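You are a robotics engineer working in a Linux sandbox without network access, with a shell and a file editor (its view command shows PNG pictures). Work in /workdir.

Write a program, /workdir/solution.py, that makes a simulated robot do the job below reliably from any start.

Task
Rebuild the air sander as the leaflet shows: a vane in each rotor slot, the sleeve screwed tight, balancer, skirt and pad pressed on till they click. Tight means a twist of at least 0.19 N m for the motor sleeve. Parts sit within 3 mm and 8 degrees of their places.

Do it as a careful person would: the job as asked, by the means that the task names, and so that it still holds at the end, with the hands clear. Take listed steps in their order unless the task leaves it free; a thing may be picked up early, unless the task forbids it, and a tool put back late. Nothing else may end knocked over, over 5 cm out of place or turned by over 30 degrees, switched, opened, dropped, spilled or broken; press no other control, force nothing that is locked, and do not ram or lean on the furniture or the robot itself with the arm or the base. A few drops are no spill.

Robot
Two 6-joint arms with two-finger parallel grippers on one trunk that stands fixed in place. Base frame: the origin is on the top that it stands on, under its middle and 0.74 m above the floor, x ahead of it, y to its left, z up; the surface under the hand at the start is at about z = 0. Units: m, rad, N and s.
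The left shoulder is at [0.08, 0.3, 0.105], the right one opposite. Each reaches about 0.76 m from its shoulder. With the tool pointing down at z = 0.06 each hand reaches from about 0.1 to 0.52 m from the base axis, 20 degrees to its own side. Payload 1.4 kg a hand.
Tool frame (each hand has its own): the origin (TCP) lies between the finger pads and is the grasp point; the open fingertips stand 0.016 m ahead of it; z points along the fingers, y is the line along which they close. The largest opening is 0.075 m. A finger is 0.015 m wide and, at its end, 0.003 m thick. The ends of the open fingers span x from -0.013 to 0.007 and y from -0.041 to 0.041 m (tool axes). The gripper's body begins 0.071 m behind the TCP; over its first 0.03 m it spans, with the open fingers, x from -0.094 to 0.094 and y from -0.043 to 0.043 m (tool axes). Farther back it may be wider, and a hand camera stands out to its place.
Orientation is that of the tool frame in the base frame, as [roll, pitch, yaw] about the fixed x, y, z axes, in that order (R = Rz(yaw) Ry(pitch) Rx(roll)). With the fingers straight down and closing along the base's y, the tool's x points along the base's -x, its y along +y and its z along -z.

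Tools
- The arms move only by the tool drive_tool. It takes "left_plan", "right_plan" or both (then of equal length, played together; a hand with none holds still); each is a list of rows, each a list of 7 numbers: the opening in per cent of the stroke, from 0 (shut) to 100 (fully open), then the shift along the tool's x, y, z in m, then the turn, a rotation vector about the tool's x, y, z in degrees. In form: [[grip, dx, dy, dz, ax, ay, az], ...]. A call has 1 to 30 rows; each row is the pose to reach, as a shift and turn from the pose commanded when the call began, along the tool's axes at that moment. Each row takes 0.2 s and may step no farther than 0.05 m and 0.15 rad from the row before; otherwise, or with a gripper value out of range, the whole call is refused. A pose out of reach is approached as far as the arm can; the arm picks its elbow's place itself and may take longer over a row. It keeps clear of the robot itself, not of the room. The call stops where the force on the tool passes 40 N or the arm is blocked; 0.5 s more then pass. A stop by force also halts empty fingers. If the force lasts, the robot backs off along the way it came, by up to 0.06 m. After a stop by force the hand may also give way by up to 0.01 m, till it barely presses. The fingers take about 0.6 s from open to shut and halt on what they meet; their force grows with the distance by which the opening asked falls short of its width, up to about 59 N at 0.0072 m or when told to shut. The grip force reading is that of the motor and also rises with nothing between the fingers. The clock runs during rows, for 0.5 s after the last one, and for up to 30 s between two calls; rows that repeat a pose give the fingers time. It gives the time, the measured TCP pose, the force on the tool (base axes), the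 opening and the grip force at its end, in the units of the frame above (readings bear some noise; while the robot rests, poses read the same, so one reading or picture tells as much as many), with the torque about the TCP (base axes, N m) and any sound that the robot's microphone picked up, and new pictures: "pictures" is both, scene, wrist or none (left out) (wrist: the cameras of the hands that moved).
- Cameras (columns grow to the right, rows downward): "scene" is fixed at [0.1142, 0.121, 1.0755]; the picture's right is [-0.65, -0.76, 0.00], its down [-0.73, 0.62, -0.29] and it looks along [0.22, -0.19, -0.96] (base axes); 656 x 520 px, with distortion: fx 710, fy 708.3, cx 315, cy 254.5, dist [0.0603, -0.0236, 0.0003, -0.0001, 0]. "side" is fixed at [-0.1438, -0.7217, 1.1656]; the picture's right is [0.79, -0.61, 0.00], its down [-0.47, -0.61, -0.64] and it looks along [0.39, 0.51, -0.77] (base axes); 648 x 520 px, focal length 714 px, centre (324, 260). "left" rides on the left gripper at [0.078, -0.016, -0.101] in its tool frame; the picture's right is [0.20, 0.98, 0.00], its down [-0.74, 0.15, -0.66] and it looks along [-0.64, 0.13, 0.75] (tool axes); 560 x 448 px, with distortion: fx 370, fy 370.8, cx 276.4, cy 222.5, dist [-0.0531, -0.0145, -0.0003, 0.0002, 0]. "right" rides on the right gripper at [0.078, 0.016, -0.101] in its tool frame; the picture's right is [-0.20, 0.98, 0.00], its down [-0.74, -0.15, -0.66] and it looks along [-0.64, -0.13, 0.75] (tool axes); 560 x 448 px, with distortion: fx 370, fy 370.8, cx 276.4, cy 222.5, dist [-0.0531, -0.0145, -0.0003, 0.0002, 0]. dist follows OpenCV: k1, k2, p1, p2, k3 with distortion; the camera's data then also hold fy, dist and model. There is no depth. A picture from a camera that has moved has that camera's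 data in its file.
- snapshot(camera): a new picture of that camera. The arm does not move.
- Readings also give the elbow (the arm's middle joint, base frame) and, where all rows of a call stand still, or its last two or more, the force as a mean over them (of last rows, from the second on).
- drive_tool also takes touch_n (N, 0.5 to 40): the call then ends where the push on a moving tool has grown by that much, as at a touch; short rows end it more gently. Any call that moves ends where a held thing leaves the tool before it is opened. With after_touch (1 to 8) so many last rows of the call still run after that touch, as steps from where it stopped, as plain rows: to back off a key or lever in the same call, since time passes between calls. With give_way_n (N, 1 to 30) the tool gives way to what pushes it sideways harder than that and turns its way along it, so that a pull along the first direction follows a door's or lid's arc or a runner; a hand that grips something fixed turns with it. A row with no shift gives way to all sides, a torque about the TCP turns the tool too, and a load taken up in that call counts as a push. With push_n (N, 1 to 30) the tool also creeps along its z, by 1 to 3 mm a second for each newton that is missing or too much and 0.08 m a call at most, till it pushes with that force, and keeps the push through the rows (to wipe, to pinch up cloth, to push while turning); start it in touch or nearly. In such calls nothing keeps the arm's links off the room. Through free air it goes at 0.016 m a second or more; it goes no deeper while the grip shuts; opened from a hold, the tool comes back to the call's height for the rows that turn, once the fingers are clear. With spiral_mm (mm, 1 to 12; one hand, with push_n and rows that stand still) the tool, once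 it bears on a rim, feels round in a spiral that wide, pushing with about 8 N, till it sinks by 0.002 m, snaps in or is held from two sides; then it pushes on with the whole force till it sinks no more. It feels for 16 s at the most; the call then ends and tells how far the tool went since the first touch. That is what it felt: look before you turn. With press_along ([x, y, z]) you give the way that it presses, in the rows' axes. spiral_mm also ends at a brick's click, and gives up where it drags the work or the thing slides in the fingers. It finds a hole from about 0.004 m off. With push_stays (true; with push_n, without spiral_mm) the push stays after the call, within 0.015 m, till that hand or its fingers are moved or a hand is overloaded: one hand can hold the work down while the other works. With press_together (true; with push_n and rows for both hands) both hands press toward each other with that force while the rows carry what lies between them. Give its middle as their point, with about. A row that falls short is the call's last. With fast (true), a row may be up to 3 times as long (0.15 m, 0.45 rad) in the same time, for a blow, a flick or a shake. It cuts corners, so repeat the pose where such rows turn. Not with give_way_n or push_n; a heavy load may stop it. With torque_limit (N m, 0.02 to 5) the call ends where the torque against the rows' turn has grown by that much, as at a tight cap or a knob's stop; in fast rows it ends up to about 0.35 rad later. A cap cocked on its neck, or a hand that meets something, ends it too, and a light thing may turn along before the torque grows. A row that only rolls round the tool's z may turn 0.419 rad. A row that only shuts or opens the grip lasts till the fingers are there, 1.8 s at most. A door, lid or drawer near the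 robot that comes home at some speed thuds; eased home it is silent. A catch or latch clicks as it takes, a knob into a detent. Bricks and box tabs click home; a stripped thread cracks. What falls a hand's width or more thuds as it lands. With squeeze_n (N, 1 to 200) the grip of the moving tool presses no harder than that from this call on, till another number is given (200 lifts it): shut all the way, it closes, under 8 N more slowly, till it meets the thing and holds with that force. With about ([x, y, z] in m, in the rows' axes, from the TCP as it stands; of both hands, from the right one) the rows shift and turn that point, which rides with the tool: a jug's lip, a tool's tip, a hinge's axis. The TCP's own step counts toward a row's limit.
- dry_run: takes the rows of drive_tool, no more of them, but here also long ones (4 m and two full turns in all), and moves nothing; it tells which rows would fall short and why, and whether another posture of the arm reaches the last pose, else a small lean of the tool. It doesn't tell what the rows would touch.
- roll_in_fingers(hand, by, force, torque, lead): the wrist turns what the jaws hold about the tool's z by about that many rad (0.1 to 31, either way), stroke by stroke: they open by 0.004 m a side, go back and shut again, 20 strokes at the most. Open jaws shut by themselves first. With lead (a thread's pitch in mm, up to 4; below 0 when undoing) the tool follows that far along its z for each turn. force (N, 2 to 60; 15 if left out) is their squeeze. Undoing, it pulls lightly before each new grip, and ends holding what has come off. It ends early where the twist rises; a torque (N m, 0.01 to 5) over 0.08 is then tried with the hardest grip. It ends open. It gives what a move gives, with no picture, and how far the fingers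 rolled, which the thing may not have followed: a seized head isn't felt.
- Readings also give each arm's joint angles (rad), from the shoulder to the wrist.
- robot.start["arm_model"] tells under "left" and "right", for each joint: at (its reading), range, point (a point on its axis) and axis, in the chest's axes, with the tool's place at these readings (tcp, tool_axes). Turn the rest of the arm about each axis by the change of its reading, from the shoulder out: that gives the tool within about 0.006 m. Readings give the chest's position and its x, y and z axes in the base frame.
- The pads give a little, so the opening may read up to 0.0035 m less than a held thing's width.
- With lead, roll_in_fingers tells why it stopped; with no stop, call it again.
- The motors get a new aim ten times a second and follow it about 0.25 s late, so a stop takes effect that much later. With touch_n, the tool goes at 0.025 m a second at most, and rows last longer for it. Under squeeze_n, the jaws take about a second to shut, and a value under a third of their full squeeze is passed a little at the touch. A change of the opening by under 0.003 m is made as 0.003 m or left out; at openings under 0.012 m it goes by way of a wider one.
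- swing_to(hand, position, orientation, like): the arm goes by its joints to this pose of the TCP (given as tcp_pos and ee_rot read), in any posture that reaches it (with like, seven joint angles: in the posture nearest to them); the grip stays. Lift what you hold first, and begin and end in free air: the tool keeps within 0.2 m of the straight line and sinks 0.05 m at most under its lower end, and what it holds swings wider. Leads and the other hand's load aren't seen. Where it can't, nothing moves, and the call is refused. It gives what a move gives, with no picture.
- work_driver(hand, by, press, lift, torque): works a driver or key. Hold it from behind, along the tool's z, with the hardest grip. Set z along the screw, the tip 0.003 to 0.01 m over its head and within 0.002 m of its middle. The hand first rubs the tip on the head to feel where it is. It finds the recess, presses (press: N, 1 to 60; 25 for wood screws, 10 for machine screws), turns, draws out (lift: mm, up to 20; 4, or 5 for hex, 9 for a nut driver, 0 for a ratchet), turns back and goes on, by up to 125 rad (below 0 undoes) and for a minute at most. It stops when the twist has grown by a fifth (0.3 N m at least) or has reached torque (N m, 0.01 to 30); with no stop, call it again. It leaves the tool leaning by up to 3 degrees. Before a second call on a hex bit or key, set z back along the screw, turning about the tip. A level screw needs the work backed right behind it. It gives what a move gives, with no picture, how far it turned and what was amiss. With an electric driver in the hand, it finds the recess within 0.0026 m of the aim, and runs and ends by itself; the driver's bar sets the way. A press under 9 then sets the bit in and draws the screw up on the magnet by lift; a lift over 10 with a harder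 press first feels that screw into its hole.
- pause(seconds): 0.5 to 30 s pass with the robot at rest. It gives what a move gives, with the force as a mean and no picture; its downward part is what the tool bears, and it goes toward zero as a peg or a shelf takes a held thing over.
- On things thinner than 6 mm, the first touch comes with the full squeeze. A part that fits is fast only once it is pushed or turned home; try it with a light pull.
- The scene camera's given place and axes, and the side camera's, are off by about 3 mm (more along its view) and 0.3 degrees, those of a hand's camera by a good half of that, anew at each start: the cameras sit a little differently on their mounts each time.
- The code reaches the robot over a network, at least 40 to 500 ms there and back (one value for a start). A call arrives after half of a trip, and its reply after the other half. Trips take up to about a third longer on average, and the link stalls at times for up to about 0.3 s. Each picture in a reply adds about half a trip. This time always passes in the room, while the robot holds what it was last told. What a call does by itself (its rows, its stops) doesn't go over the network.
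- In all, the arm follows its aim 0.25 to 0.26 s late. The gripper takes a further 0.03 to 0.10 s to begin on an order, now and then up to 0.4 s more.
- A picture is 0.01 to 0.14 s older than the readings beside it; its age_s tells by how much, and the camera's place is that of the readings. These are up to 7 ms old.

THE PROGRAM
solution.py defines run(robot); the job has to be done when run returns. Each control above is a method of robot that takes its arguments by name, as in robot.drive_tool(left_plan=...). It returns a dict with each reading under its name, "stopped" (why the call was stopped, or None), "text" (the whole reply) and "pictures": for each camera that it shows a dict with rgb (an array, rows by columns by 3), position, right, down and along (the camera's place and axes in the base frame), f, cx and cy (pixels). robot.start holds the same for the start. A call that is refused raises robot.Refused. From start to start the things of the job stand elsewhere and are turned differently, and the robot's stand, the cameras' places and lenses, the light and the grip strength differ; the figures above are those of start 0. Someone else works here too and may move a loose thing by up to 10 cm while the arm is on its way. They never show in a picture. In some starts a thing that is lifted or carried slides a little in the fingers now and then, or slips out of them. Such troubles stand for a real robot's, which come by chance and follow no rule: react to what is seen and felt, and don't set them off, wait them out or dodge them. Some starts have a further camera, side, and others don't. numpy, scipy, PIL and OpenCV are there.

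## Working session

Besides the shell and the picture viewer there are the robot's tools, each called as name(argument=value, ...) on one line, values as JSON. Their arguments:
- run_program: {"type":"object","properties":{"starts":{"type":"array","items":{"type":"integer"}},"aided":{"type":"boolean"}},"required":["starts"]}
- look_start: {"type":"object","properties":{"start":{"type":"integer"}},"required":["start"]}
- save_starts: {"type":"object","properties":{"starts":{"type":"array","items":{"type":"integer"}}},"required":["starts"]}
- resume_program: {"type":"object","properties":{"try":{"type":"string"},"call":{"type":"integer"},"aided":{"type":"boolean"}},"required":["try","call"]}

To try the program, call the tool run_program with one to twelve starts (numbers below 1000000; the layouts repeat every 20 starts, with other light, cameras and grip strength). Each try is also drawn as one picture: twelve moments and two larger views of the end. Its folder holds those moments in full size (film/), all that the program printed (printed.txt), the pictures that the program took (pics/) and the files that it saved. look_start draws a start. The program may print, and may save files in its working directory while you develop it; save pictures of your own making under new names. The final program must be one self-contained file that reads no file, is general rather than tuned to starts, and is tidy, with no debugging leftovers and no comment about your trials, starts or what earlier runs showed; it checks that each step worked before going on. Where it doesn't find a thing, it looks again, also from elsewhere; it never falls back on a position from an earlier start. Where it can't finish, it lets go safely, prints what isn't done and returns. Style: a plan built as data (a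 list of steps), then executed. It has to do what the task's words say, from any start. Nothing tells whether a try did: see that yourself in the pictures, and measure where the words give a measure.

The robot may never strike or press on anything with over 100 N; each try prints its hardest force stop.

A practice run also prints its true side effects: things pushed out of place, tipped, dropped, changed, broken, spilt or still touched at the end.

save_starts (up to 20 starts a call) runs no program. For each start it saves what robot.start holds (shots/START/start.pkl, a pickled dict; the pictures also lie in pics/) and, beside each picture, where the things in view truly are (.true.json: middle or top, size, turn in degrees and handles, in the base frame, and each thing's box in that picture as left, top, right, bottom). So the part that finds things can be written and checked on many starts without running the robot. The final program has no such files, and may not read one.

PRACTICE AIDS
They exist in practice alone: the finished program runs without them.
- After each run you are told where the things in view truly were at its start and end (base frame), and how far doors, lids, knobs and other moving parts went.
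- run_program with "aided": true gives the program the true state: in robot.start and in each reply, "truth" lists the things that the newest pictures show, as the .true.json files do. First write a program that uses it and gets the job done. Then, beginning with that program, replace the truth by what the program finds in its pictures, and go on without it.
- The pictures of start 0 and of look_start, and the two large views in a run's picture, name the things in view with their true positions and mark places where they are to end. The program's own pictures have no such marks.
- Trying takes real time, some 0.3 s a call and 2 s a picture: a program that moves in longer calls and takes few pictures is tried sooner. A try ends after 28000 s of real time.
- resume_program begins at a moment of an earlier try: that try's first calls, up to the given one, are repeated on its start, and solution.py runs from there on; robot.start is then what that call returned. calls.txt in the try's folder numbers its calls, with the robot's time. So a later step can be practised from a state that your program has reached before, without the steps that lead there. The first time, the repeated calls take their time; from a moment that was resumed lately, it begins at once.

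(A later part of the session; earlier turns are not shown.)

run_program(starts=[43,44,45,47,48,50,51,56,57,58,59], aided=true)

```text
start 43: the program ran to its end; ended at 1186 s after 751 calls; force stops 0; side effects: none; picture: runs/025_start43/film.png
truly, at the start (base frame, m): rear end plate middle [0.239, 0.19, 0.021], turned 38.0 degrees; rotor middle [0.415, 0.003, 0.04], turned -168.0 degrees; motor cylinder middle [0.359, 0.262, 0.023], turned 65.0 degrees; vane middle [0.415, 0.28, 0.022], turned -90.0 degrees; vane middle [0.415, 0.242, 0.022], turned -90.0 degrees; vane middle [0.415, 0.204, 0.022], turned -90.0 degrees; vane middle [0.415, 0.166, 0.022], turned -90.0 degrees; vane middle [0.415, 0.128, 0.022], turned -90.0 degrees; front end plate middle [0.179, -0.073, 0.018], turned 127.0 degrees; motor sleeve middle [0.422, -0.179, 0.039], turned 146.0 degrees; balancer middle [0.344, -0.436, 0.01], turned -112.0 degrees; dust skirt middle [0.473, -0.285, 0.021], turned 136.0 degrees; sanding pad middle [0.375, -0.28, 0.023], turned 36.0 degrees; clamped sander body middle [0.31, -0.027, 0.046], turned -90.0 degrees; sander work board middle [0.315, -0.02, 0.012], turned -90.0 degrees; leaflet middle [0.587, -0.02, 0.133], turned -90.0 degrees
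truly, at the end (base frame, m): rear end plate middle [0.311, -0.015, 0.083], turned -19.0 degrees; motor cylinder middle [0.31, -0.016, 0.1], turned 21.0 degrees; front end plate middle [0.311, -0.015, 0.117], turned 109.0 degrees; motor sleeve middle [0.31, -0.015, 0.098], turned 178.0 degrees; balancer middle [0.311, -0.012, 0.137], turned -93.0 degrees; dust skirt middle [0.31, -0.015, 0.128], turned -179.0 degrees; sanding pad middle [0.311, -0.017, 0.15], turned 80.0 degrees; clamped sander body middle [0.31, -0.027, 0.046], turned -90.0 degrees; sander work board middle [0.315, -0.02, 0.012], turned -90.0 degrees; leaflet middle [0.587, -0.02, 0.133], turned -90.0 degrees
failure None at 13
real 3136

start 44: the program ran to its end; ended at 1411 s after 766 calls; force stops 0; side effects: none; picture: runs/025_start44/film.png
truly, at the start (base frame, m): rear end plate middle [0.215, 0.155, 0.021], turned -175.0 degrees; rotor middle [0.43, 0.228, 0.04], turned 158.0 degrees; motor cylinder middle [0.506, 0.333, 0.023], turned -73.0 degrees; vane middle [0.465, 0.33, 0.022], turned -90.0 degrees; vane middle [0.465, 0.292, 0.022], turned -90.0 degrees; vane middle [0.465, 0.254, 0.022], turned -90.0 degrees; vane middle [0.465, 0.216, 0.022], turned -90.0 degrees; vane middle [0.465, 0.178, 0.022], turned -90.0 degrees; front end plate middle [0.255, -0.223, 0.018], turned 36.0 degrees; motor sleeve middle [0.44, -0.137, 0.039], turned 46.0 degrees; balancer middle [0.443, -0.286, 0.022], turned -144.0 degrees; dust skirt middle [0.435, -0.22, 0.021], turned -90.0 degrees; sanding pad middle [0.337, -0.346, 0.017], turned -176.0 degrees; sander work board middle [0.365, 0.03, 0.012], turned -90.0 degrees; clamped sander body middle [0.36,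 0.023, 0.046], turned -90.0 degrees; leaflet middle [0.642, 0.062, 0.133], turned -91.0 degrees
truly, at the end (base frame, m): rear end plate middle [0.36, 0.036, 0.083], turned 153.0 degrees; rotor middle [0.36, 0.036, 0.109], turned -18.0 degrees; motor cylinder middle [0.361, 0.036, 0.1], turned -119.0 degrees; front end plate middle [0.36, 0.036, 0.117], turned 52.0 degrees; motor sleeve middle [0.36, 0.036, 0.098], turned 64.0 degrees; balancer middle [0.36, 0.039, 0.137], turned -94.0 degrees; dust skirt middle [0.36, 0.036, 0.128], turned -59.0 degrees; sanding pad middle [0.36, 0.035, 0.15], turned -85.0 degrees; clamped sander body middle [0.36, 0.024, 0.046], turned -90.0 degrees; sander work board middle [0.365, 0.03, 0.012], turned -90.0 degrees; leaflet middle [0.642, 0.062, 0.133], turned -91.0 degrees
failure None at 13
real 3167

start 45: the program ran to its end; ended at 862 s after 667 calls; force stops 0; side effects: none; picture: runs/025_start45/film.png
truly, at the start (base frame, m): rear end plate middle [0.227, -0.026, 0.021], turned 151.0 degrees; rotor middle [0.466, 0.123, 0.04], turned 83.0 degrees; motor cylinder middle [0.336, 0.37, 0.023], turned 68.0 degrees; vane middle [0.465, 0.33, 0.022], turned -90.0 degrees; vane middle [0.465, 0.292, 0.022], turned -90.0 degrees; vane middle [0.465, 0.254, 0.022], turned -90.0 degrees; vane middle [0.465, 0.216, 0.022], turned -90.0 degrees; vane middle [0.465, 0.178, 0.022], turned -90.0 degrees; front end plate middle [0.224, -0.195, 0.018], turned 167.0 degrees; motor sleeve middle [0.455, -0.125, 0.039], turned -105.0 degrees; balancer middle [0.321, -0.198, 0.022], turned -179.0 degrees; dust skirt middle [0.48, -0.245, 0.021], turned -16.0 degrees; sanding pad middle [0.365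, -0.286, 0.023], turned -122.0 degrees; sander work board middle [0.365, 0.03, 0.012], turned -90.0 degrees; clamped sander body middle [0.36, 0.023, 0.046], turned -90.0 degrees; leaflet middle [0.644, 0.017, 0.133], turned -90.0 degrees
truly, at the end (base frame, m): rear end plate middle [0.361, 0.035, 0.083], turned 180.0 degrees; rotor middle [0.361, 0.035, 0.109], turned -153.0 degrees; motor cylinder middle [0.36, 0.035, 0.1], turned 22.0 degrees; front end plate middle [0.361, 0.035, 0.117], turned -148.0 degrees; motor sleeve middle [0.36, 0.035, 0.098], turned -90.0 degrees; balancer middle [0.361, 0.038, 0.137], turned -89.0 degrees; dust skirt middle [0.36, 0.035, 0.128], turned 14.0 degrees; sanding pad middle [0.361, 0.034, 0.15], turned -77.0 degrees; clamped sander body middle [0.36, 0.023, 0.046], turned -90.0 degrees; sander work board middle [0.365, 0.03, 0.012], turned -90.0 degrees
failure None at 13
real 2419

start 47: the program ran to its end; ended at 592 s after 338 calls; force stops 0; side effects: none; picture: runs/025_start47/film.png
truly, at the start (base frame, m): rear end plate middle [0.217, 0.181, 0.021], turned 147.0 degrees; rotor middle [0.478, 0.184, 0.04], turned 116.0 degrees; motor cylinder middle [0.387, 0.415, 0.023], turned -81.0 degrees; vane middle [0.465, 0.342, 0.022], turned -90.0 degrees; vane middle [0.465, 0.304, 0.022], turned -90.0 degrees; vane middle [0.465, 0.266, 0.022], turned -90.0 degrees; vane middle [0.465, 0.228, 0.022], turned -90.0 degrees; front end plate middle [0.306, -0.251, 0.018], turned -127.0 degrees; motor sleeve middle [0.453, -0.079, 0.039], turned -26.0 degrees; balancer middle [0.384, -0.211, 0.022], turned 144.0 degrees; dust skirt middle [0.523, -0.21, 0.021], turned 18.0 degrees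; sanding pad middle [0.351, -0.328, 0.011], turned -5.0 degrees; clamped sander body middle [0.36, 0.073, 0.046], turned -90.0 degrees; sander work board middle [0.365, 0.08, 0.012], turned -90.0 degrees; leaflet middle [0.643, 0.083, 0.133], turned -89.0 degrees
truly, at the end (base frame, m): rear end plate middle [0.36, 0.085, 0.083], turned 115.0 degrees; rotor middle [0.36, 0.085, 0.109], turned -131.0 degrees; motor cylinder middle [0.359, 0.085, 0.1], turned -124.0 degrees; vane middle [0.396, 0.393, 0.022], turned -147.0 degrees; front end plate middle [0.306, -0.251, 0.018], turned -127.0 degrees; motor sleeve middle [0.453, -0.079, 0.039], turned -26.0 degrees; balancer middle [0.384, -0.211, 0.022], turned 144.0 degrees; dust skirt middle [0.523, -0.21, 0.021], turned 18.0 degrees; sanding pad middle [0.351, -0.328, 0.011], turned -5.0 degrees; clamped sander body middle [0.36, 0.073, 0.046], turned -90.0 degrees; sander work board middle [0.365, 0.08, 0.012], turned -90.0 degrees; leaflet middle [0.643, 0.083, 0.133], turned -89.0 degrees
failure there is no free way for the left arm at 7
real 1544

start 48: the program ran to its end; ended at 920 s after 377 calls; force stops 0; side effects: none; picture: runs/025_start48/film.png
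truly, at the start (base frame, m): rear end plate middle [0.249, 0.077, 0.021], turned -21.0 degrees; rotor middle [0.501, 0.195, 0.04], turned 109.0 degrees; motor cylinder middle [0.368, 0.388, 0.023], turned -120.0 degrees; vane middle [0.465, 0.33, 0.022], turned -90.0 degrees; vane middle [0.465, 0.292, 0.022], turned -90.0 degrees; vane middle [0.465, 0.254, 0.022], turned -90.0 degrees; vane middle [0.465, 0.216, 0.022], turned -90.0 degrees; vane middle [0.465, 0.178, 0.022], turned -90.0 degrees; front end plate middle [0.265, -0.111, 0.018], turned 15.0 degrees; motor sleeve middle [0.391, -0.14, 0.039], turned 29.0 degrees; balancer middle [0.325, -0.307, 0.022], turned -97.0 degrees; dust skirt middle [0.427, -0.388, 0.009], turned 53.0 degrees; sanding pad middle [0.458, -0.3, 0.023], turned -56.0 degrees; sander work board middle [0.365, 0.03, 0.012], turned -90.0 degrees; clamped sander body middle [0.36, 0.023, 0.046], turned -90.0 degrees; leaflet middle [0.637, 0.03, 0.133], turned -90.0 degrees
truly, at the end (base frame, m): rear end plate middle [0.36, 0.035, 0.083], turned -23.0 degrees; rotor middle [0.501, 0.195, 0.04], turned 109.0 degrees; motor cylinder middle [0.368, 0.388, 0.023], turned -120.0 degrees; vane middle [0.465, 0.33, 0.022], turned -90.0 degrees; vane middle [0.465, 0.292, 0.022], turned -90.0 degrees; vane middle [0.465, 0.254, 0.022], turned -90.0 degrees; vane middle [0.465, 0.216, 0.022], turned -90.0 degrees; vane middle [0.465, 0.178, 0.022], turned -90.0 degrees; front end plate middle [0.265, -0.111, 0.018], turned 15.0 degrees; motor sleeve middle [0.391, -0.14, 0.039], turned 29.0 degrees; balancer middle [0.325, -0.307, 0.022], turned -97.0 degrees; dust skirt middle [0.427, -0.388, 0.009], turned 53.0 degrees; sanding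 pad middle [0.458, -0.3, 0.023], turned -56.0 degrees; clamped sander body middle [0.36, 0.023, 0.046], turned -90.0 degrees; sander work board middle [0.365, 0.03, 0.012], turned -90.0 degrees; leaflet middle [0.637, 0.03, 0.133], turned -90.0 degrees
failure the rotor is not to be found at 1
real 2276

start 50: the program ran to its end; ended at 1081 s after 707 calls; force stops 0; side effects: none; picture: runs/025_start50/film.png
truly, at the start (base frame, m): rear end plate middle [0.22, 0.145, 0.021], turned -95.0 degrees; rotor middle [0.339, 0.135, 0.04], turned 81.0 degrees; motor cylinder middle [0.333, 0.306, 0.023], turned -54.0 degrees; vane middle [0.465, 0.33, 0.022], turned -90.0 degrees; vane middle [0.465, 0.292, 0.022], turned -90.0 degrees; vane middle [0.465, 0.254, 0.022], turned -90.0 degrees; vane middle [0.465, 0.216, 0.022], turned -90.0 degrees; vane middle [0.465, 0.178, 0.022], turned -90.0 degrees; front end plate middle [0.239, -0.025, 0.018], turned 13.0 degrees; motor sleeve middle [0.494, -0.076, 0.039], turned 104.0 degrees; balancer middle [0.318, -0.344, 0.01], turned 132.0 degrees; dust skirt middle [0.401, -0.249, 0.021], turned -57.0 degrees; sanding pad middle [0.492, -0.294, 0.023], turned 25.0 degrees; sander work board middle [0.365, 0.03, 0.012], turned -90.0 degrees; clamped sander body middle [0.36, 0.023, 0.046], turned -90.0 degrees; leaflet middle [0.643, 0.039, 0.133], turned -91.0 degrees
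truly, at the end (base frame, m): rear end plate middle [0.36, 0.036, 0.083], turned -66.0 degrees; rotor middle [0.361, 0.036, 0.109], turned -154.0 degrees; motor cylinder middle [0.361, 0.036, 0.1], turned -100.0 degrees; front end plate middle [0.361, 0.036, 0.117], turned 29.0 degrees; motor sleeve middle [0.36, 0.035, 0.098], turned 123.0 degrees; balancer middle [0.36, 0.039, 0.137], turned -86.0 degrees; dust skirt middle [0.36, 0.035, 0.128], turned -8.0 degrees; sanding pad middle [0.361, 0.034, 0.15], turned 70.0 degrees; clamped sander body middle [0.36, 0.023, 0.046], turned -90.0 degrees; sander work board middle [0.365, 0.03, 0.012], turned -90.0 degrees; leaflet middle [0.643, 0.039, 0.133], turned -91.0 degrees
failure None at 13
real 2949

start 51: the program ran to its end; ended at 1250 s after 782 calls; force stops 0; side effects: none; picture: runs/025_start51/film.png
truly, at the start (base frame, m): rear end plate middle [0.257, 0.243, 0.021], turned 48.0 degrees; rotor middle [0.461, -0.06, 0.04], turned 98.0 degrees; motor cylinder middle [0.533, 0.342, 0.02], turned 77.0 degrees; vane middle [0.465, 0.33, 0.022], turned -90.0 degrees; vane middle [0.465, 0.292, 0.022], turned -90.0 degrees; vane middle [0.465, 0.254, 0.022], turned -90.0 degrees; vane middle [0.465, 0.216, 0.022], turned -90.0 degrees; vane middle [0.465, 0.178, 0.022], turned -90.0 degrees; front end plate middle [0.283, -0.228, 0.018], turned -6.0 degrees; motor sleeve middle [0.475, -0.182, 0.039], turned 69.0 degrees; balancer middle [0.405, -0.241, 0.022], turned 50.0 degrees; dust skirt middle [0.375, -0.319, 0.021], turned 147.0 degrees; sanding pad middle [0.48, -0.308, 0.023], turned 56.0 degrees; sander work board middle [0.365, 0.03, 0.012], turned -90.0 degrees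; clamped sander body middle [0.36, 0.023, 0.046], turned -90.0 degrees; leaflet middle [0.643, 0.008, 0.133], turned -91.0 degrees
truly, at the end (base frame, m): rear end plate middle [0.361, 0.035, 0.083], turned 64.0 degrees; rotor middle [0.361, 0.035, 0.109], turned -18.0 degrees; vane middle [0.35, 0.032, 0.101], turned 16.0 degrees; vane middle [0.361, 0.024, 0.101], turned 87.0 degrees; vane middle [0.368, 0.045, 0.101], turned -130.0 degrees; vane middle [0.372, 0.032, 0.101], turned 160.0 degrees; front end plate middle [0.361, 0.036, 0.117], turned 10.0 degrees; motor sleeve middle [0.361, 0.035, 0.098], turned 100.0 degrees; balancer middle [0.361, 0.038, 0.137], turned -93.0 degrees; dust skirt middle [0.361, 0.035, 0.128], turned -164.0 degrees; sanding pad middle [0.361, 0.034, 0.15], turned 102.0 degrees; clamped sander body middle [0.361, 0.023, 0.046], turned -90.0 degrees; sander work board middle [0.365, 0.03, 0.012], turned -90.0 degrees
failure None at 13
real 3321

start 56: the program ran to its end; ended at 1087 s after 785 calls; force stops 0; side effects: none; picture: runs/025_start56/film.png
truly, at the start (base frame, m): rear end plate middle [0.269, 0.269, 0.021], turned 95.0 degrees; rotor middle [0.327, 0.227, 0.026], turned 87.0 degrees; motor cylinder middle [0.333, 0.406, 0.023], turned 97.0 degrees; vane middle [0.465, 0.38, 0.022], turned -90.0 degrees; vane middle [0.465, 0.342, 0.022], turned -90.0 degrees; vane middle [0.465, 0.304, 0.022], turned -90.0 degrees; vane middle [0.465, 0.266, 0.022], turned -90.0 degrees; vane middle [0.465, 0.228, 0.022], turned -90.0 degrees; front end plate middle [0.254, 0.048, 0.018], turned -154.0 degrees; motor sleeve middle [0.41, -0.085, 0.039], turned -90.0 degrees; balancer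 middle [0.33, -0.209, 0.022], turned -107.0 degrees; dust skirt middle [0.46, -0.203, 0.021], turned -65.0 degrees; sanding pad middle [0.391, -0.323, 0.011], turned 105.0 degrees; clamped sander body middle [0.36, 0.073, 0.046], turned -90.0 degrees; sander work board middle [0.365, 0.08, 0.012], turned -90.0 degrees; leaflet middle [0.637, 0.08, 0.133], turned -90.0 degrees
truly, at the end (base frame, m): rear end plate middle [0.36, 0.085, 0.083], turned 110.0 degrees; rotor middle [0.36, 0.085, 0.109], turned 67.0 degrees; motor cylinder middle [0.36, 0.084, 0.1], turned 64.0 degrees; front end plate middle [0.36, 0.085, 0.117], turned -137.0 degrees; motor sleeve middle [0.36, 0.085, 0.098], turned -59.0 degrees; balancer middle [0.36, 0.088, 0.137], turned -93.0 degrees; dust skirt middle [0.36, 0.085, 0.128], turned -19.0 degrees; sanding pad middle [0.36, 0.083, 0.15], turned 164.0 degrees; clamped sander body middle [0.36, 0.073, 0.046], turned -90.0 degrees; sander work board middle [0.365, 0.08, 0.012], turned -90.0 degrees; leaflet middle [0.637, 0.08, 0.133], turned -90.0 degrees
failure None at 13
real 2821

start 57: the program ran to its end; ended at 555 s after 369 calls; force stops 0; side effects: none; picture: runs/025_start57/film.png
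truly, at the start (base frame, m): rear end plate middle [0.263, 0.237, 0.021], turned -16.0 degrees; rotor middle [0.434, 0.191, 0.04], turned -117.0 degrees; motor cylinder middle [0.416, 0.448, 0.02], turned 89.0 degrees; vane middle [0.465, 0.342, 0.022], turned -90.0 degrees; vane middle [0.465, 0.304, 0.022], turned -90.0 degrees; vane middle [0.465, 0.266, 0.022], turned -90.0 degrees; vane middle [0.465, 0.228, 0.022], turned -90.0 degrees; front end plate middle [0.206, 0.013, 0.018], turned 135.0 degrees; motor sleeve middle [0.326, -0.059, 0.039], turned 98.0 degrees; balancer middle [0.332, -0.299, 0.01], turned 81.0 degrees; dust skirt middle [0.475, -0.306, 0.015], turned 101.0 degrees; sanding pad middle [0.521, -0.222, 0.023], turned 105.0 degrees; clamped sander body middle [0.36, 0.073, 0.046], turned -90.0 degrees; sander work board middle [0.365, 0.08, 0.012], turned -90.0 degrees; leaflet middle [0.641, 0.066, 0.133], turned -89.0 degrees
truly, at the end (base frame, m): rear end plate middle [0.36, 0.085, 0.083], turned 0.0 degrees; rotor middle [0.359, 0.085, 0.109], turned 7.0 degrees; motor cylinder middle [0.359, 0.085, 0.1], turned 0.0 degrees; vane middle [0.396, 0.395, 0.022], turned -178.0 degrees; front end plate middle [0.206, 0.013, 0.018], turned 135.0 degrees; motor sleeve middle [0.326, -0.059, 0.039], turned 98.0 degrees; balancer middle [0.332, -0.299, 0.01], turned 81.0 degrees; dust skirt middle [0.475, -0.306, 0.015], turned 101.0 degrees; sanding pad middle [0.521, -0.222, 0.023], turned 105.0 degrees; clamped sander body middle [0.36, 0.073, 0.046], turned -90.0 degrees; sander work board middle [0.365, 0.08, 0.012], turned -90.0 degrees; leaflet middle [0.641, 0.066, 0.133], turned -89.0 degrees
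failure there is no free way for the left arm at 7
real 1607

start 58: the program ran to its end; ended at 1312 s after 764 calls; force stops 0; side effects: none; picture: runs/025_start58/film.png
truly, at the start (base frame, m): rear end plate middle [0.229, 0.271, 0.021], turned 77.0 degrees; rotor middle [0.322, 0.256, 0.026], turned -180.0 degrees; motor cylinder middle [0.358, 0.398, 0.02], turned -11.0 degrees; vane middle [0.415, 0.33, 0.022], turned -90.0 degrees; vane middle [0.415, 0.292, 0.022], turned -90.0 degrees; vane middle [0.415, 0.254, 0.022], turned -90.0 degrees; vane middle [0.415, 0.216, 0.022], turned -90.0 degrees; vane middle [0.415, 0.178, 0.022], turned -90.0 degrees; front end plate middle [0.205, 0.064, 0.018], turned 175.0 degrees; motor sleeve middle [0.273, -0.119, 0.039], turned 21.0 degrees; balancer middle [0.391, -0.381, 0.01], turned 160.0 degrees; dust skirt middle [0.385, -0.22, 0.021], turned -90.0 degrees; sanding pad middle [0.32, -0.34, 0.019], turned 106.0 degrees; sander work board middle [0.315, 0.03, 0.012], turned -90.0 degrees; clamped sander body middle [0.31, 0.023, 0.046], turned -90.0 degrees; leaflet middle [0.589, 0.044, 0.133], turned -89.0 degrees
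truly, at the end (base frame, m): rear end plate middle [0.311, 0.035, 0.083], turned 89.0 degrees; rotor middle [0.311, 0.035, 0.109], turned -145.0 degrees; motor cylinder middle [0.31, 0.035, 0.1], turned -123.0 degrees; front end plate middle [0.311, 0.035, 0.117], turned -169.0 degrees; motor sleeve middle [0.311, 0.035, 0.098], turned 36.0 degrees; balancer middle [0.311, 0.038, 0.137], turned -86.0 degrees; dust skirt middle [0.311, 0.035, 0.128], turned -43.0 degrees; sanding pad middle [0.311, 0.034, 0.15], turned -148.0 degrees; clamped sander body middle [0.311, 0.023, 0.046], turned -90.0 degrees; sander work board middle [0.315, 0.03, 0.012], turned -90.0 degrees; leaflet middle [0.589, 0.044, 0.133], turned -89.0 degrees
failure None at 13
real 3132

start 59: the program ran to its end; ended at 1073 s after 704 calls; force stops 0; side effects: none; picture: runs/025_start59/film.png
truly, at the start (base frame, m): rear end plate middle [0.176, -0.075, 0.021], turned 157.0 degrees; rotor middle [0.378, 0.078, 0.026], turned 48.0 degrees; motor cylinder middle [0.318, 0.251, 0.023], turned -104.0 degrees; vane middle [0.415, 0.28, 0.022], turned -90.0 degrees; vane middle [0.415, 0.242, 0.022], turned -90.0 degrees; vane middle [0.415, 0.204, 0.022], turned -90.0 degrees; vane middle [0.415, 0.166, 0.022], turned -90.0 degrees; vane middle [0.415, 0.128, 0.022], turned -90.0 degrees; front end plate middle [0.204, -0.3, 0.018], turned -116.0 degrees; motor sleeve middle [0.415, -0.163, 0.039], turned -52.0 degrees; balancer middle [0.279, -0.309, 0.022], turned 2.0 degrees; dust skirt middle [0.317, -0.402, 0.016], turned 132.0 degrees; sanding pad middle [0.474, -0.282, 0.023], turned 29.0 degrees; clamped sander body middle [0.31, -0.027, 0.046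], turned -90.0 degrees; sander work board middle [0.315, -0.02, 0.012], turned -90.0 degrees; leaflet middle [0.595, -0.016, 0.133], turned -89.0 degrees
truly, at the end (base frame, m): rear end plate middle [0.31, -0.015, 0.083], turned 141.0 degrees; rotor middle [0.311, -0.015, 0.109], turned -95.0 degrees; motor cylinder middle [0.311, -0.015, 0.1], turned -136.0 degrees; front end plate middle [0.311, -0.015, 0.117], turned -119.0 degrees; motor sleeve middle [0.31, -0.015, 0.098], turned -21.0 degrees; balancer middle [0.311, -0.012, 0.137], turned -91.0 degrees; dust skirt middle [0.31, -0.015, 0.128], turned -154.0 degrees; sanding pad middle [0.311, -0.017, 0.15], turned 78.0 degrees; clamped sander body middle [0.31, -0.027, 0.046], turned -90.0 degrees; sander work board middle [0.315, -0.02, 0.012], turned -90.0 degrees; leaflet middle [0.595, -0.016, 0.133], turned -89.0 degrees
failure None at 13
real 2778
```

```bash
cd /workdir; ls; ls src dev; wc -l src/*.py; cd dev; export OMP_NUM_THREADS=1 OPENBLAS_NUM_THREADS=1; python3 an.py 25
```

```text
__pycache__
dev
pics
runs
shots
solution.py
src
start0
v
dev:
a1.py
a2.py
a3.py
a4.py
a5.py
a6.py
a7.py
a8.py
a9.py
an.py
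b1.py
b2.py
c19.pkl
cachev.py
cal.pkl
d1.py
d2.py
d3.py
d4.py
d5.py
d6.py
d7.py
d8.py
dbg.py
det.py
dv.py
dw.py
e1.py
e2.py
e3.py
e4.py
e5.py
e6.py
ed.py
fc.py
geo.py
kin.py
lg
mk
mont.py
o1.txt
o2.txt
o3.txt
o4.txt
off.py
ov.py
ovs.py
p1.py
p2.py
p3.py
p4.py
p5.py
rows20.pkl
rows26.pkl
rows29.pkl
rows38.pkl
steps.pkl
t.py
t2.py
t3.py
vis.py
why.py
x1.py
x10.py
x11.py
x2.py
x3.py
x4.py
x5.py
x6.py
x7.py
x8.py
x9.py
xlib.py
y1.py

src:
a_base.py
b_vis.py
c_models.py
d_chain.py
e_arm.py
f_cell.py
g_find.py
h_hand.py
i_build.py
j_run.py
   89 src/a_base.py
  342 src/b_vis.py
  106 src/c_models.py
   66 src/d_chain.py
  192 src/e_arm.py
  206 src/f_cell.py
  214 src/g_find.py
  228 src/h_hand.py
  294 src/i_build.py
   27 src/j_run.py
 1764 total
43 [751 calls 1186s] 612:moved balancer 50 {'vane': 2}
44 [766 calls 1410s] 89:drive_tool stopped in row 4 (left hand): the held thing left the tool; the commanded pos; 90:FAILED the left arm was stopped: stopped in row 4 (left hand): the hel; 94:slide rotor 24.1mm 91mr; 94:moved rotor 24; 163:slide cylinder 2.7mm 20mr; 410:moved front plate 51; 684:drive_tool stopped in row 2 (right hand): the arm was blocked; the commanded pose is now; 685:FAILED the right arm was stopped: stopped in row 2 (right hand): the a 
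45 [667 calls 862s]  
47 [334 calls 582s] 325:FAILED there is no free way for the left arm; 328:FAILED there is no free way for the left arm; 330:FAILED there is no free way for the left arm 
48 [377 calls 920s] 167:FAILED the rotor is not to be found; 271:FAILED the rotor is not to be found; 375:FAILED the rotor is not to be found 
50 [707 calls 1081s]  
51 [782 calls 1250s] 38:moved rear plate 84; 587:stopover balancer; 619:slide balancer 3.1mm 33mr {'vane': 3}
56 [785 calls 1086s] 85:stopover rotor; 141:slide rotor 3.5mm 16mr; 205:FAILED the vane is not where it was; 464:slide front plate 2.6mm 13mr {'vane': 1}
57 [369 calls 555s] 1:swing_to None ['head pan, tilt: [0.066, 0.955]']; 2:swing_to None ['head pan, tilt: [0.066, 0.955]']; 4:drive_tool None ['head pan, tilt: [0.066, 0.955]']; 6:drive_tool None ['head pan, tilt: [0.066, 0.955]']; 8:drive_tool None ['head pan, tilt: [0.066, 0.955]']; 10:drive_tool None ['head pan, tilt: [0.066, 0.955]']; 12:drive_tool None ['head pan, tilt: [0.066, 0.955]']; 14:drive_tool None ['head pan, tilt: [0.066, 0.955]']; 16:drive_tool None ['head pan, tilt: [0.066, 0.955]']; 18:drive_tool None ['head pan, tilt: [0.066, 0.955]']; 19:drive_tool None ['head pan, tilt: [0.066, 0.955]']; 21:drive_tool None ['head pan, tilt: [0.066, 0.955]']; 23:drive_tool None ['head pan, tilt: [0.066, 0.955]']; 25:drive_tool None ['head pan, tilt: [0.066, 0.955]']; 27:drive_tool None ['head pan, tilt: [0.066, 0.955]']; 29:drive_tool None ['head pan, tilt: [0.066, 0.955]']; 31:drive_tool None ['head pan, tilt: [0.066, 0.955]']; 33:drive_tool None ['head pan, tilt: [0.066, 0.955]']; 34:drive_tool None ['head pan, tilt: [0.066, 0.955]']; 35:drive_tool None ['head pan, tilt: [0.066, 0.955]']; 37:drive_tool None ['head pan, tilt: [0.066, 0.955]']; 39:drive_tool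 None ['head pan, tilt: [0.066, 0.955]']; 40:drive_tool None ['head pan, tilt: [0.066, 0.955]']; 41:drive_tool None ['head pan, tilt: [0.066, 0.955]']; 43:drive_tool None ['head pan, tilt: [0.066, 0.955]']; 44:drive_tool None ['head pan, tilt: [0.066, 0.955]']; 47:drive_tool None ['head pan, tilt: [0.066, 0.955]']; 50:drive_tool None ['head pan, tilt: [0.066, 0.955]']; 53:drive_tool None ['head pan, tilt: [0.066, 0.955]']; 56:drive_tool None ['head pan, tilt: [0.066, 0.955]']; 59:drive_tool None ['head pan, tilt: [0.066, 0.955]']; 62:drive_tool None ['head pan, tilt: [0.066, 0.955]']; 63:drive_tool None ['head pan, tilt: [0.066, 0.955]']; 66:drive_tool None ['head pan, tilt: [0.066, 0.955]']; 67:drive_tool None ['head pan, tilt: [0.066, 0.955]']; 69:drive_tool None ['head pan, tilt: [0.066, 0.955]']; 71:drive_tool None ['head pan, tilt: [0.066, 0.955]']; 72:drive_tool None ['head pan, tilt: [0.066, 0.955]']; 74:drive_tool None ['head pan, tilt: [0.066, 0.955]']; 75:drive_tool None ['head pan, tilt: [0.066, 0.955]']; 76:drive_tool None ['head pan, tilt: [0.066, 0.955]']; 78:drive_tool None ['head pan, tilt: [0.066, 0.955]']; 79:drive_tool None ['head pan, tilt: [0.066, 0.955]']; 82:drive_tool None ['head pan, tilt: [0.066, 0.955]']; 85:drive_tool None ['head pan, tilt: [0.066, 0.955]']; 88:drive_tool None ['head pan, tilt: [0.066, 0.955]']; 91:drive_tool None ['head pan, tilt: [0.066, 0.955]']; 94:drive_tool None ['head pan, tilt: [0.066, 0.955]']; 95:drive_tool None ['head pan, tilt: [0.066, 0.955]']; 98:drive_tool None ['head pan, tilt: [0.066, 0.955]']; 99:drive_tool None ['head pan, tilt: [0.066, 0.955]']; 101:drive_tool None ['head pan, tilt: [0.066, 0.955]']; 103:drive_tool None ['head pan, tilt: [0.066, 0.955]']; 104:drive_tool None ['head pan, tilt: [0.066, 0.955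]']; 105:drive_tool None ['head pan, tilt: [0.066, 0.955]']; 107:drive_tool None ['head pan, tilt: [0.066, 0.955]']; 109:drive_tool None ['head pan, tilt: [0.066, 0.955]']; 110:drive_tool None ['head pan, tilt: [0.066, 0.955]']; 111:drive_tool None ['head pan, tilt: [0.066, 0.955]']; 113:drive_tool None ['head pan, tilt: [0.066, 0.955]']; 114:drive_tool None ['head pan, tilt: [0.066, 0.955]']; 117:drive_tool None ['head pan, tilt: [0.066, 0.955]']; 120:drive_tool None ['head pan, tilt: [0.066, 0.955]']; 122:slide cylinder 2.9mm 54mr; 123:drive_tool None ['head pan, tilt: [0.066, 0.955]']; 126:drive_tool None ['head pan, tilt: [0.066, 0.955]']; 129:drive_tool None ['head pan, tilt: [0.066, 0.955]']; 132:drive_tool None ['head pan, tilt: [0.066, 0.955]']; 135:drive_tool None ['head pan, tilt: [0.066, 0.955]']; 138:drive_tool None ['head pan, tilt: [0.066, 0.955]']; 141:drive_tool None ['head pan, tilt: [0.066, 0.955]']; 144:drive_tool None ['head pan, tilt: [0.066, 0.955]']; 145:drive_tool None ['head pan, tilt: [0.066, 0.955]']; 148:drive_tool None ['head pan, tilt: [0.066, 0.955]']; 151:drive_tool None ['head pan, tilt: [0.066, 0.955]']; 154:drive_tool None ['head pan, tilt: [0.066, 0.955]']; 157:drive_tool None ['head pan, tilt: [0.066, 0.955]']; 158:drive_tool None ['head pan, tilt: [0.066, 0.955]']; 161:drive_tool None ['head pan, tilt: [0.066, 0.955]']; 162:drive_tool None ['head pan, tilt: [0.066, 0.955]']; 164:drive_tool None ['head pan, tilt: [0.066, 0.955]']; 166:drive_tool None ['head pan, tilt: [0.066, 0.955]']; 167:drive_tool None ['head pan, tilt: [0.066, 0.955]']; 168:drive_tool None ['head pan, tilt: [0.066, 0.955]']; 170:drive_tool None ['head pan, tilt: [0.066, 0.955]']; 171:drive_tool None ['head pan, tilt: [0.066, 0.955]']; 172:drive_tool None ['head pan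, tilt: [0.066, 0.955]']; 174:drive_tool None ['head pan, tilt: [0.066, 0.955]']; 175:drive_tool None ['head pan, tilt: [0.066, 0.955]']; 176:drive_tool None ['head pan, tilt: [0.066, 0.955]']; 179:drive_tool None ['head pan, tilt: [0.066, 0.955]']; 182:drive_tool None ['head pan, tilt: [0.066, 0.955]']; 185:drive_tool None ['head pan, tilt: [0.066, 0.955]']; 188:drive_tool None ['head pan, tilt: [0.066, 0.955]']; 189:drive_tool None ['head pan, tilt: [0.066, 0.955]']; 192:drive_tool None ['head pan, tilt: [0.066, 0.955]']; 193:drive_tool None ['head pan, tilt: [0.066, 0.955]']; 196:drive_tool None ['head pan, tilt: [0.066, 0.955]']; 197:drive_tool None ['head pan, tilt: [0.066, 0.955]']; 199:drive_tool None ['head pan, tilt: [0.066, 0.955]']; 201:drive_tool None ['head pan, tilt: [0.066, 0.955]']; 202:drive_tool None ['head pan, tilt: [0.066, 0.955]']; 204:drive_tool None ['head pan, tilt: [0.066, 0.955]']; 205:drive_tool None ['head pan, tilt: [0.066, 0.955]']; 206:drive_tool None ['head pan, tilt: [0.066, 0.955]']; 208:drive_tool None ['head pan, tilt: [0.066, 0.955]']; 209:drive_tool None ['head pan, tilt: [0.066, 0.955]']; 212:drive_tool None ['head pan, tilt: [0.066, 0.955]']; 215:drive_tool None ['head pan, tilt: [0.066, 0.955]']; 218:drive_tool None ['head pan, tilt: [0.066, 0.955]']; 221:drive_tool None ['head pan, tilt: [0.066, 0.955]']; 224:drive_tool None ['head pan, tilt: [0.066, 0.955]']; 227:drive_tool None ['head pan, tilt: [0.066, 0.955]']; 230:drive_tool None ['head pan, tilt: [0.066, 0.955]']; 233:drive_tool None ['head pan, tilt: [0.066, 0.955]']; 234:drive_tool None ['head pan, tilt: [0.066, 0.955]']; 237:drive_tool None ['head pan, tilt: [0.066, 0.955]']; 238:drive_tool None ['head pan, tilt: [0.066, 0.955]']; 239:drive_tool None ['head pan, tilt: [0.066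, 0.955]']; 241:drive_tool None ['head pan, tilt: [0.066, 0.955]']; 243:drive_tool None ['head pan, tilt: [0.066, 0.955]']; 245:drive_tool None ['head pan, tilt: [0.066, 0.955]']; 246:drive_tool None ['head pan, tilt: [0.066, 0.955]']; 247:drive_tool None ['head pan, tilt: [0.066, 0.955]']; 248:drive_tool None ['head pan, tilt: [0.066, 0.955]']; 249:drive_tool None ['head pan, tilt: [0.066, 0.955]']; 251:drive_tool None ['head pan, tilt: [0.066, 0.955]']; 252:drive_tool None ['head pan, tilt: [0.066, 0.955]']; 253:drive_tool None ['head pan, tilt: [0.066, 0.955]']; 255:drive_tool None ['head pan, tilt: [0.066, 0.955]']; 257:drive_tool None ['head pan, tilt: [0.066, 0.955]']; 258:drive_tool None ['head pan, tilt: [0.066, 0.955]']; 259:drive_tool None ['head pan, tilt: [0.066, 0.955]']; 261:drive_tool None ['head pan, tilt: [0.066, 0.955]']; 262:drive_tool None ['head pan, tilt: [0.066, 0.955]']; 263:drive_tool None ['head pan, tilt: [0.066, 0.955]']; 265:drive_tool None ['head pan, tilt: [0.066, 0.955]']; 266:drive_tool None ['head pan, tilt: [0.066, 0.955]']; 267:drive_tool None ['head pan, tilt: [0.066, 0.955]']; 270:drive_tool None ['head pan, tilt: [0.066, 0.955]']; 273:drive_tool None ['head pan, tilt: [0.066, 0.955]']; 276:drive_tool None ['head pan, tilt: [0.066, 0.955]']; 277:drive_tool None ['head pan, tilt: [0.066, 0.955]']; 280:drive_tool None ['head pan, tilt: [0.066, 0.955]']; 281:drive_tool None ['head pan, tilt: [0.066, 0.955]']; 282:drive_tool None ['head pan, tilt: [0.066, 0.955]']; 284:drive_tool None ['head pan, tilt: [0.066, 0.955]']; 286:drive_tool None ['head pan, tilt: [0.066, 0.955]']; 287:drive_tool None ['head pan, tilt: [0.066, 0.955]']; 288:drive_tool None ['head pan, tilt: [0.066, 0.955]']; 289:drive_tool None ['head pan, tilt: [0.066, 0.955]'];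 291:drive_tool None ['head pan, tilt: [0.066, 0.955]']; 292:drive_tool None ['head pan, tilt: [0.066, 0.955]']; 293:drive_tool None ['head pan, tilt: [0.066, 0.955]']; 294:drive_tool None ['head pan, tilt: [0.066, 0.955]']; 295:drive_tool None ['head pan, tilt: [0.066, 0.955]']; 297:drive_tool None ['head pan, tilt: [0.066, 0.955]']; 298:drive_tool None ['head pan, tilt: [0.066, 0.955]']; 299:drive_tool None ['head pan, tilt: [0.066, 0.955]']; 301:drive_tool None ['head pan, tilt: [0.066, 0.955]']; 302:drive_tool None ['head pan, tilt: [0.066, 0.955]']; 303:drive_tool None ['head pan, tilt: [0.066, 0.955]']; 306:drive_tool None ['head pan, tilt: [0.066, 0.955]']; 309:drive_tool None ['head pan, tilt: [0.066, 0.955]']; 312:drive_tool None ['head pan, tilt: [0.066, 0.955]']; 315:drive_tool None ['head pan, tilt: [0.066, 0.955]']; 318:drive_tool None ['head pan, tilt: [0.066, 0.955]']; 321:drive_tool None ['head pan, tilt: [0.066, 0.955]']; 324:drive_tool None ['head pan, tilt: [0.066, 0.955]']; 327:drive_tool None ['head pan, tilt: [0.066, 0.955]']; 328:drive_tool None ['head pan, tilt: [0.066, 0.955]']; 331:drive_tool None ['head pan, tilt: [0.066, 0.955]']; 332:drive_tool None ['head pan, tilt: [0.066, 0.955]']; 334:drive_tool None ['head pan, tilt: [0.066, 0.955]']; 336:drive_tool None ['head pan, tilt: [0.066, 0.955]']; 337:drive_tool None ['head pan, tilt: [0.066, 0.955]']; 339:drive_tool None ['head pan, tilt: [0.066, 0.955]']; 340:drive_tool None ['head pan, tilt: [0.066, 0.955]']; 341:drive_tool None ['head pan, tilt: [0.066, 0.955]']; 342:drive_tool None ['head pan, tilt: [0.066, 0.955]']; 343:drive_tool None ['head pan, tilt: [0.066, 0.955]']; 345:drive_tool None ['head pan, tilt: [0.066, 0.955]']; 346:drive_tool None ['head pan, tilt: [0.066, 0.955]']; 347:drive_tool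 None ['head pan, tilt: [0.066, 0.955]']; 349:drive_tool None ['head pan, tilt: [0.066, 0.955]']; 351:drive_tool None ['head pan, tilt: [0.066, 0.955]']; 352:drive_tool None ['head pan, tilt: [0.066, 0.955]']; 354:drive_tool None ['head pan, tilt: [0.066, 0.955]']; 355:drive_tool None ['head pan, tilt: [0.066, 0.955]']; 356:drive_tool None ['head pan, tilt: [0.066, 0.955]']; 357:FAILED there is no free way for the left arm; 359:drive_tool None ['head pan, tilt: [0.066, 0.955]']; 359:FAILED there is no free way for the left arm; 361:drive_tool None ['head pan, tilt: [0.066, 0.955]']; 361:FAILED there is no free way for the left arm; 362:drive_tool None ['head pan, tilt: [0.066, 0.955]']; 364:drive_tool None ['head pan, tilt: [0.066, 0.955]']; 365:drive_tool None ['head pan, tilt: [0.066, 0.955]']; 366:drive_tool None ['head pan, tilt: [0.066, 0.955]']; 367:drive_tool None ['head pan, tilt: [0.066, 0.955]']; 368:drive_tool None ['head pan, tilt: [0.066, 0.955]']; 369:drive_tool None ['head pan, tilt: [0.066, 0.955]'] {'cylinder': 1}
58 [764 calls 1312s] 36:FAILED the left arm cannot reach there; 72:stopover rotor; 184:FAILED the cylinder does not sit right {'vane': 1}
59 [704 calls 1073s] 108:stopover rotor; 111:stopover rotor 
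```

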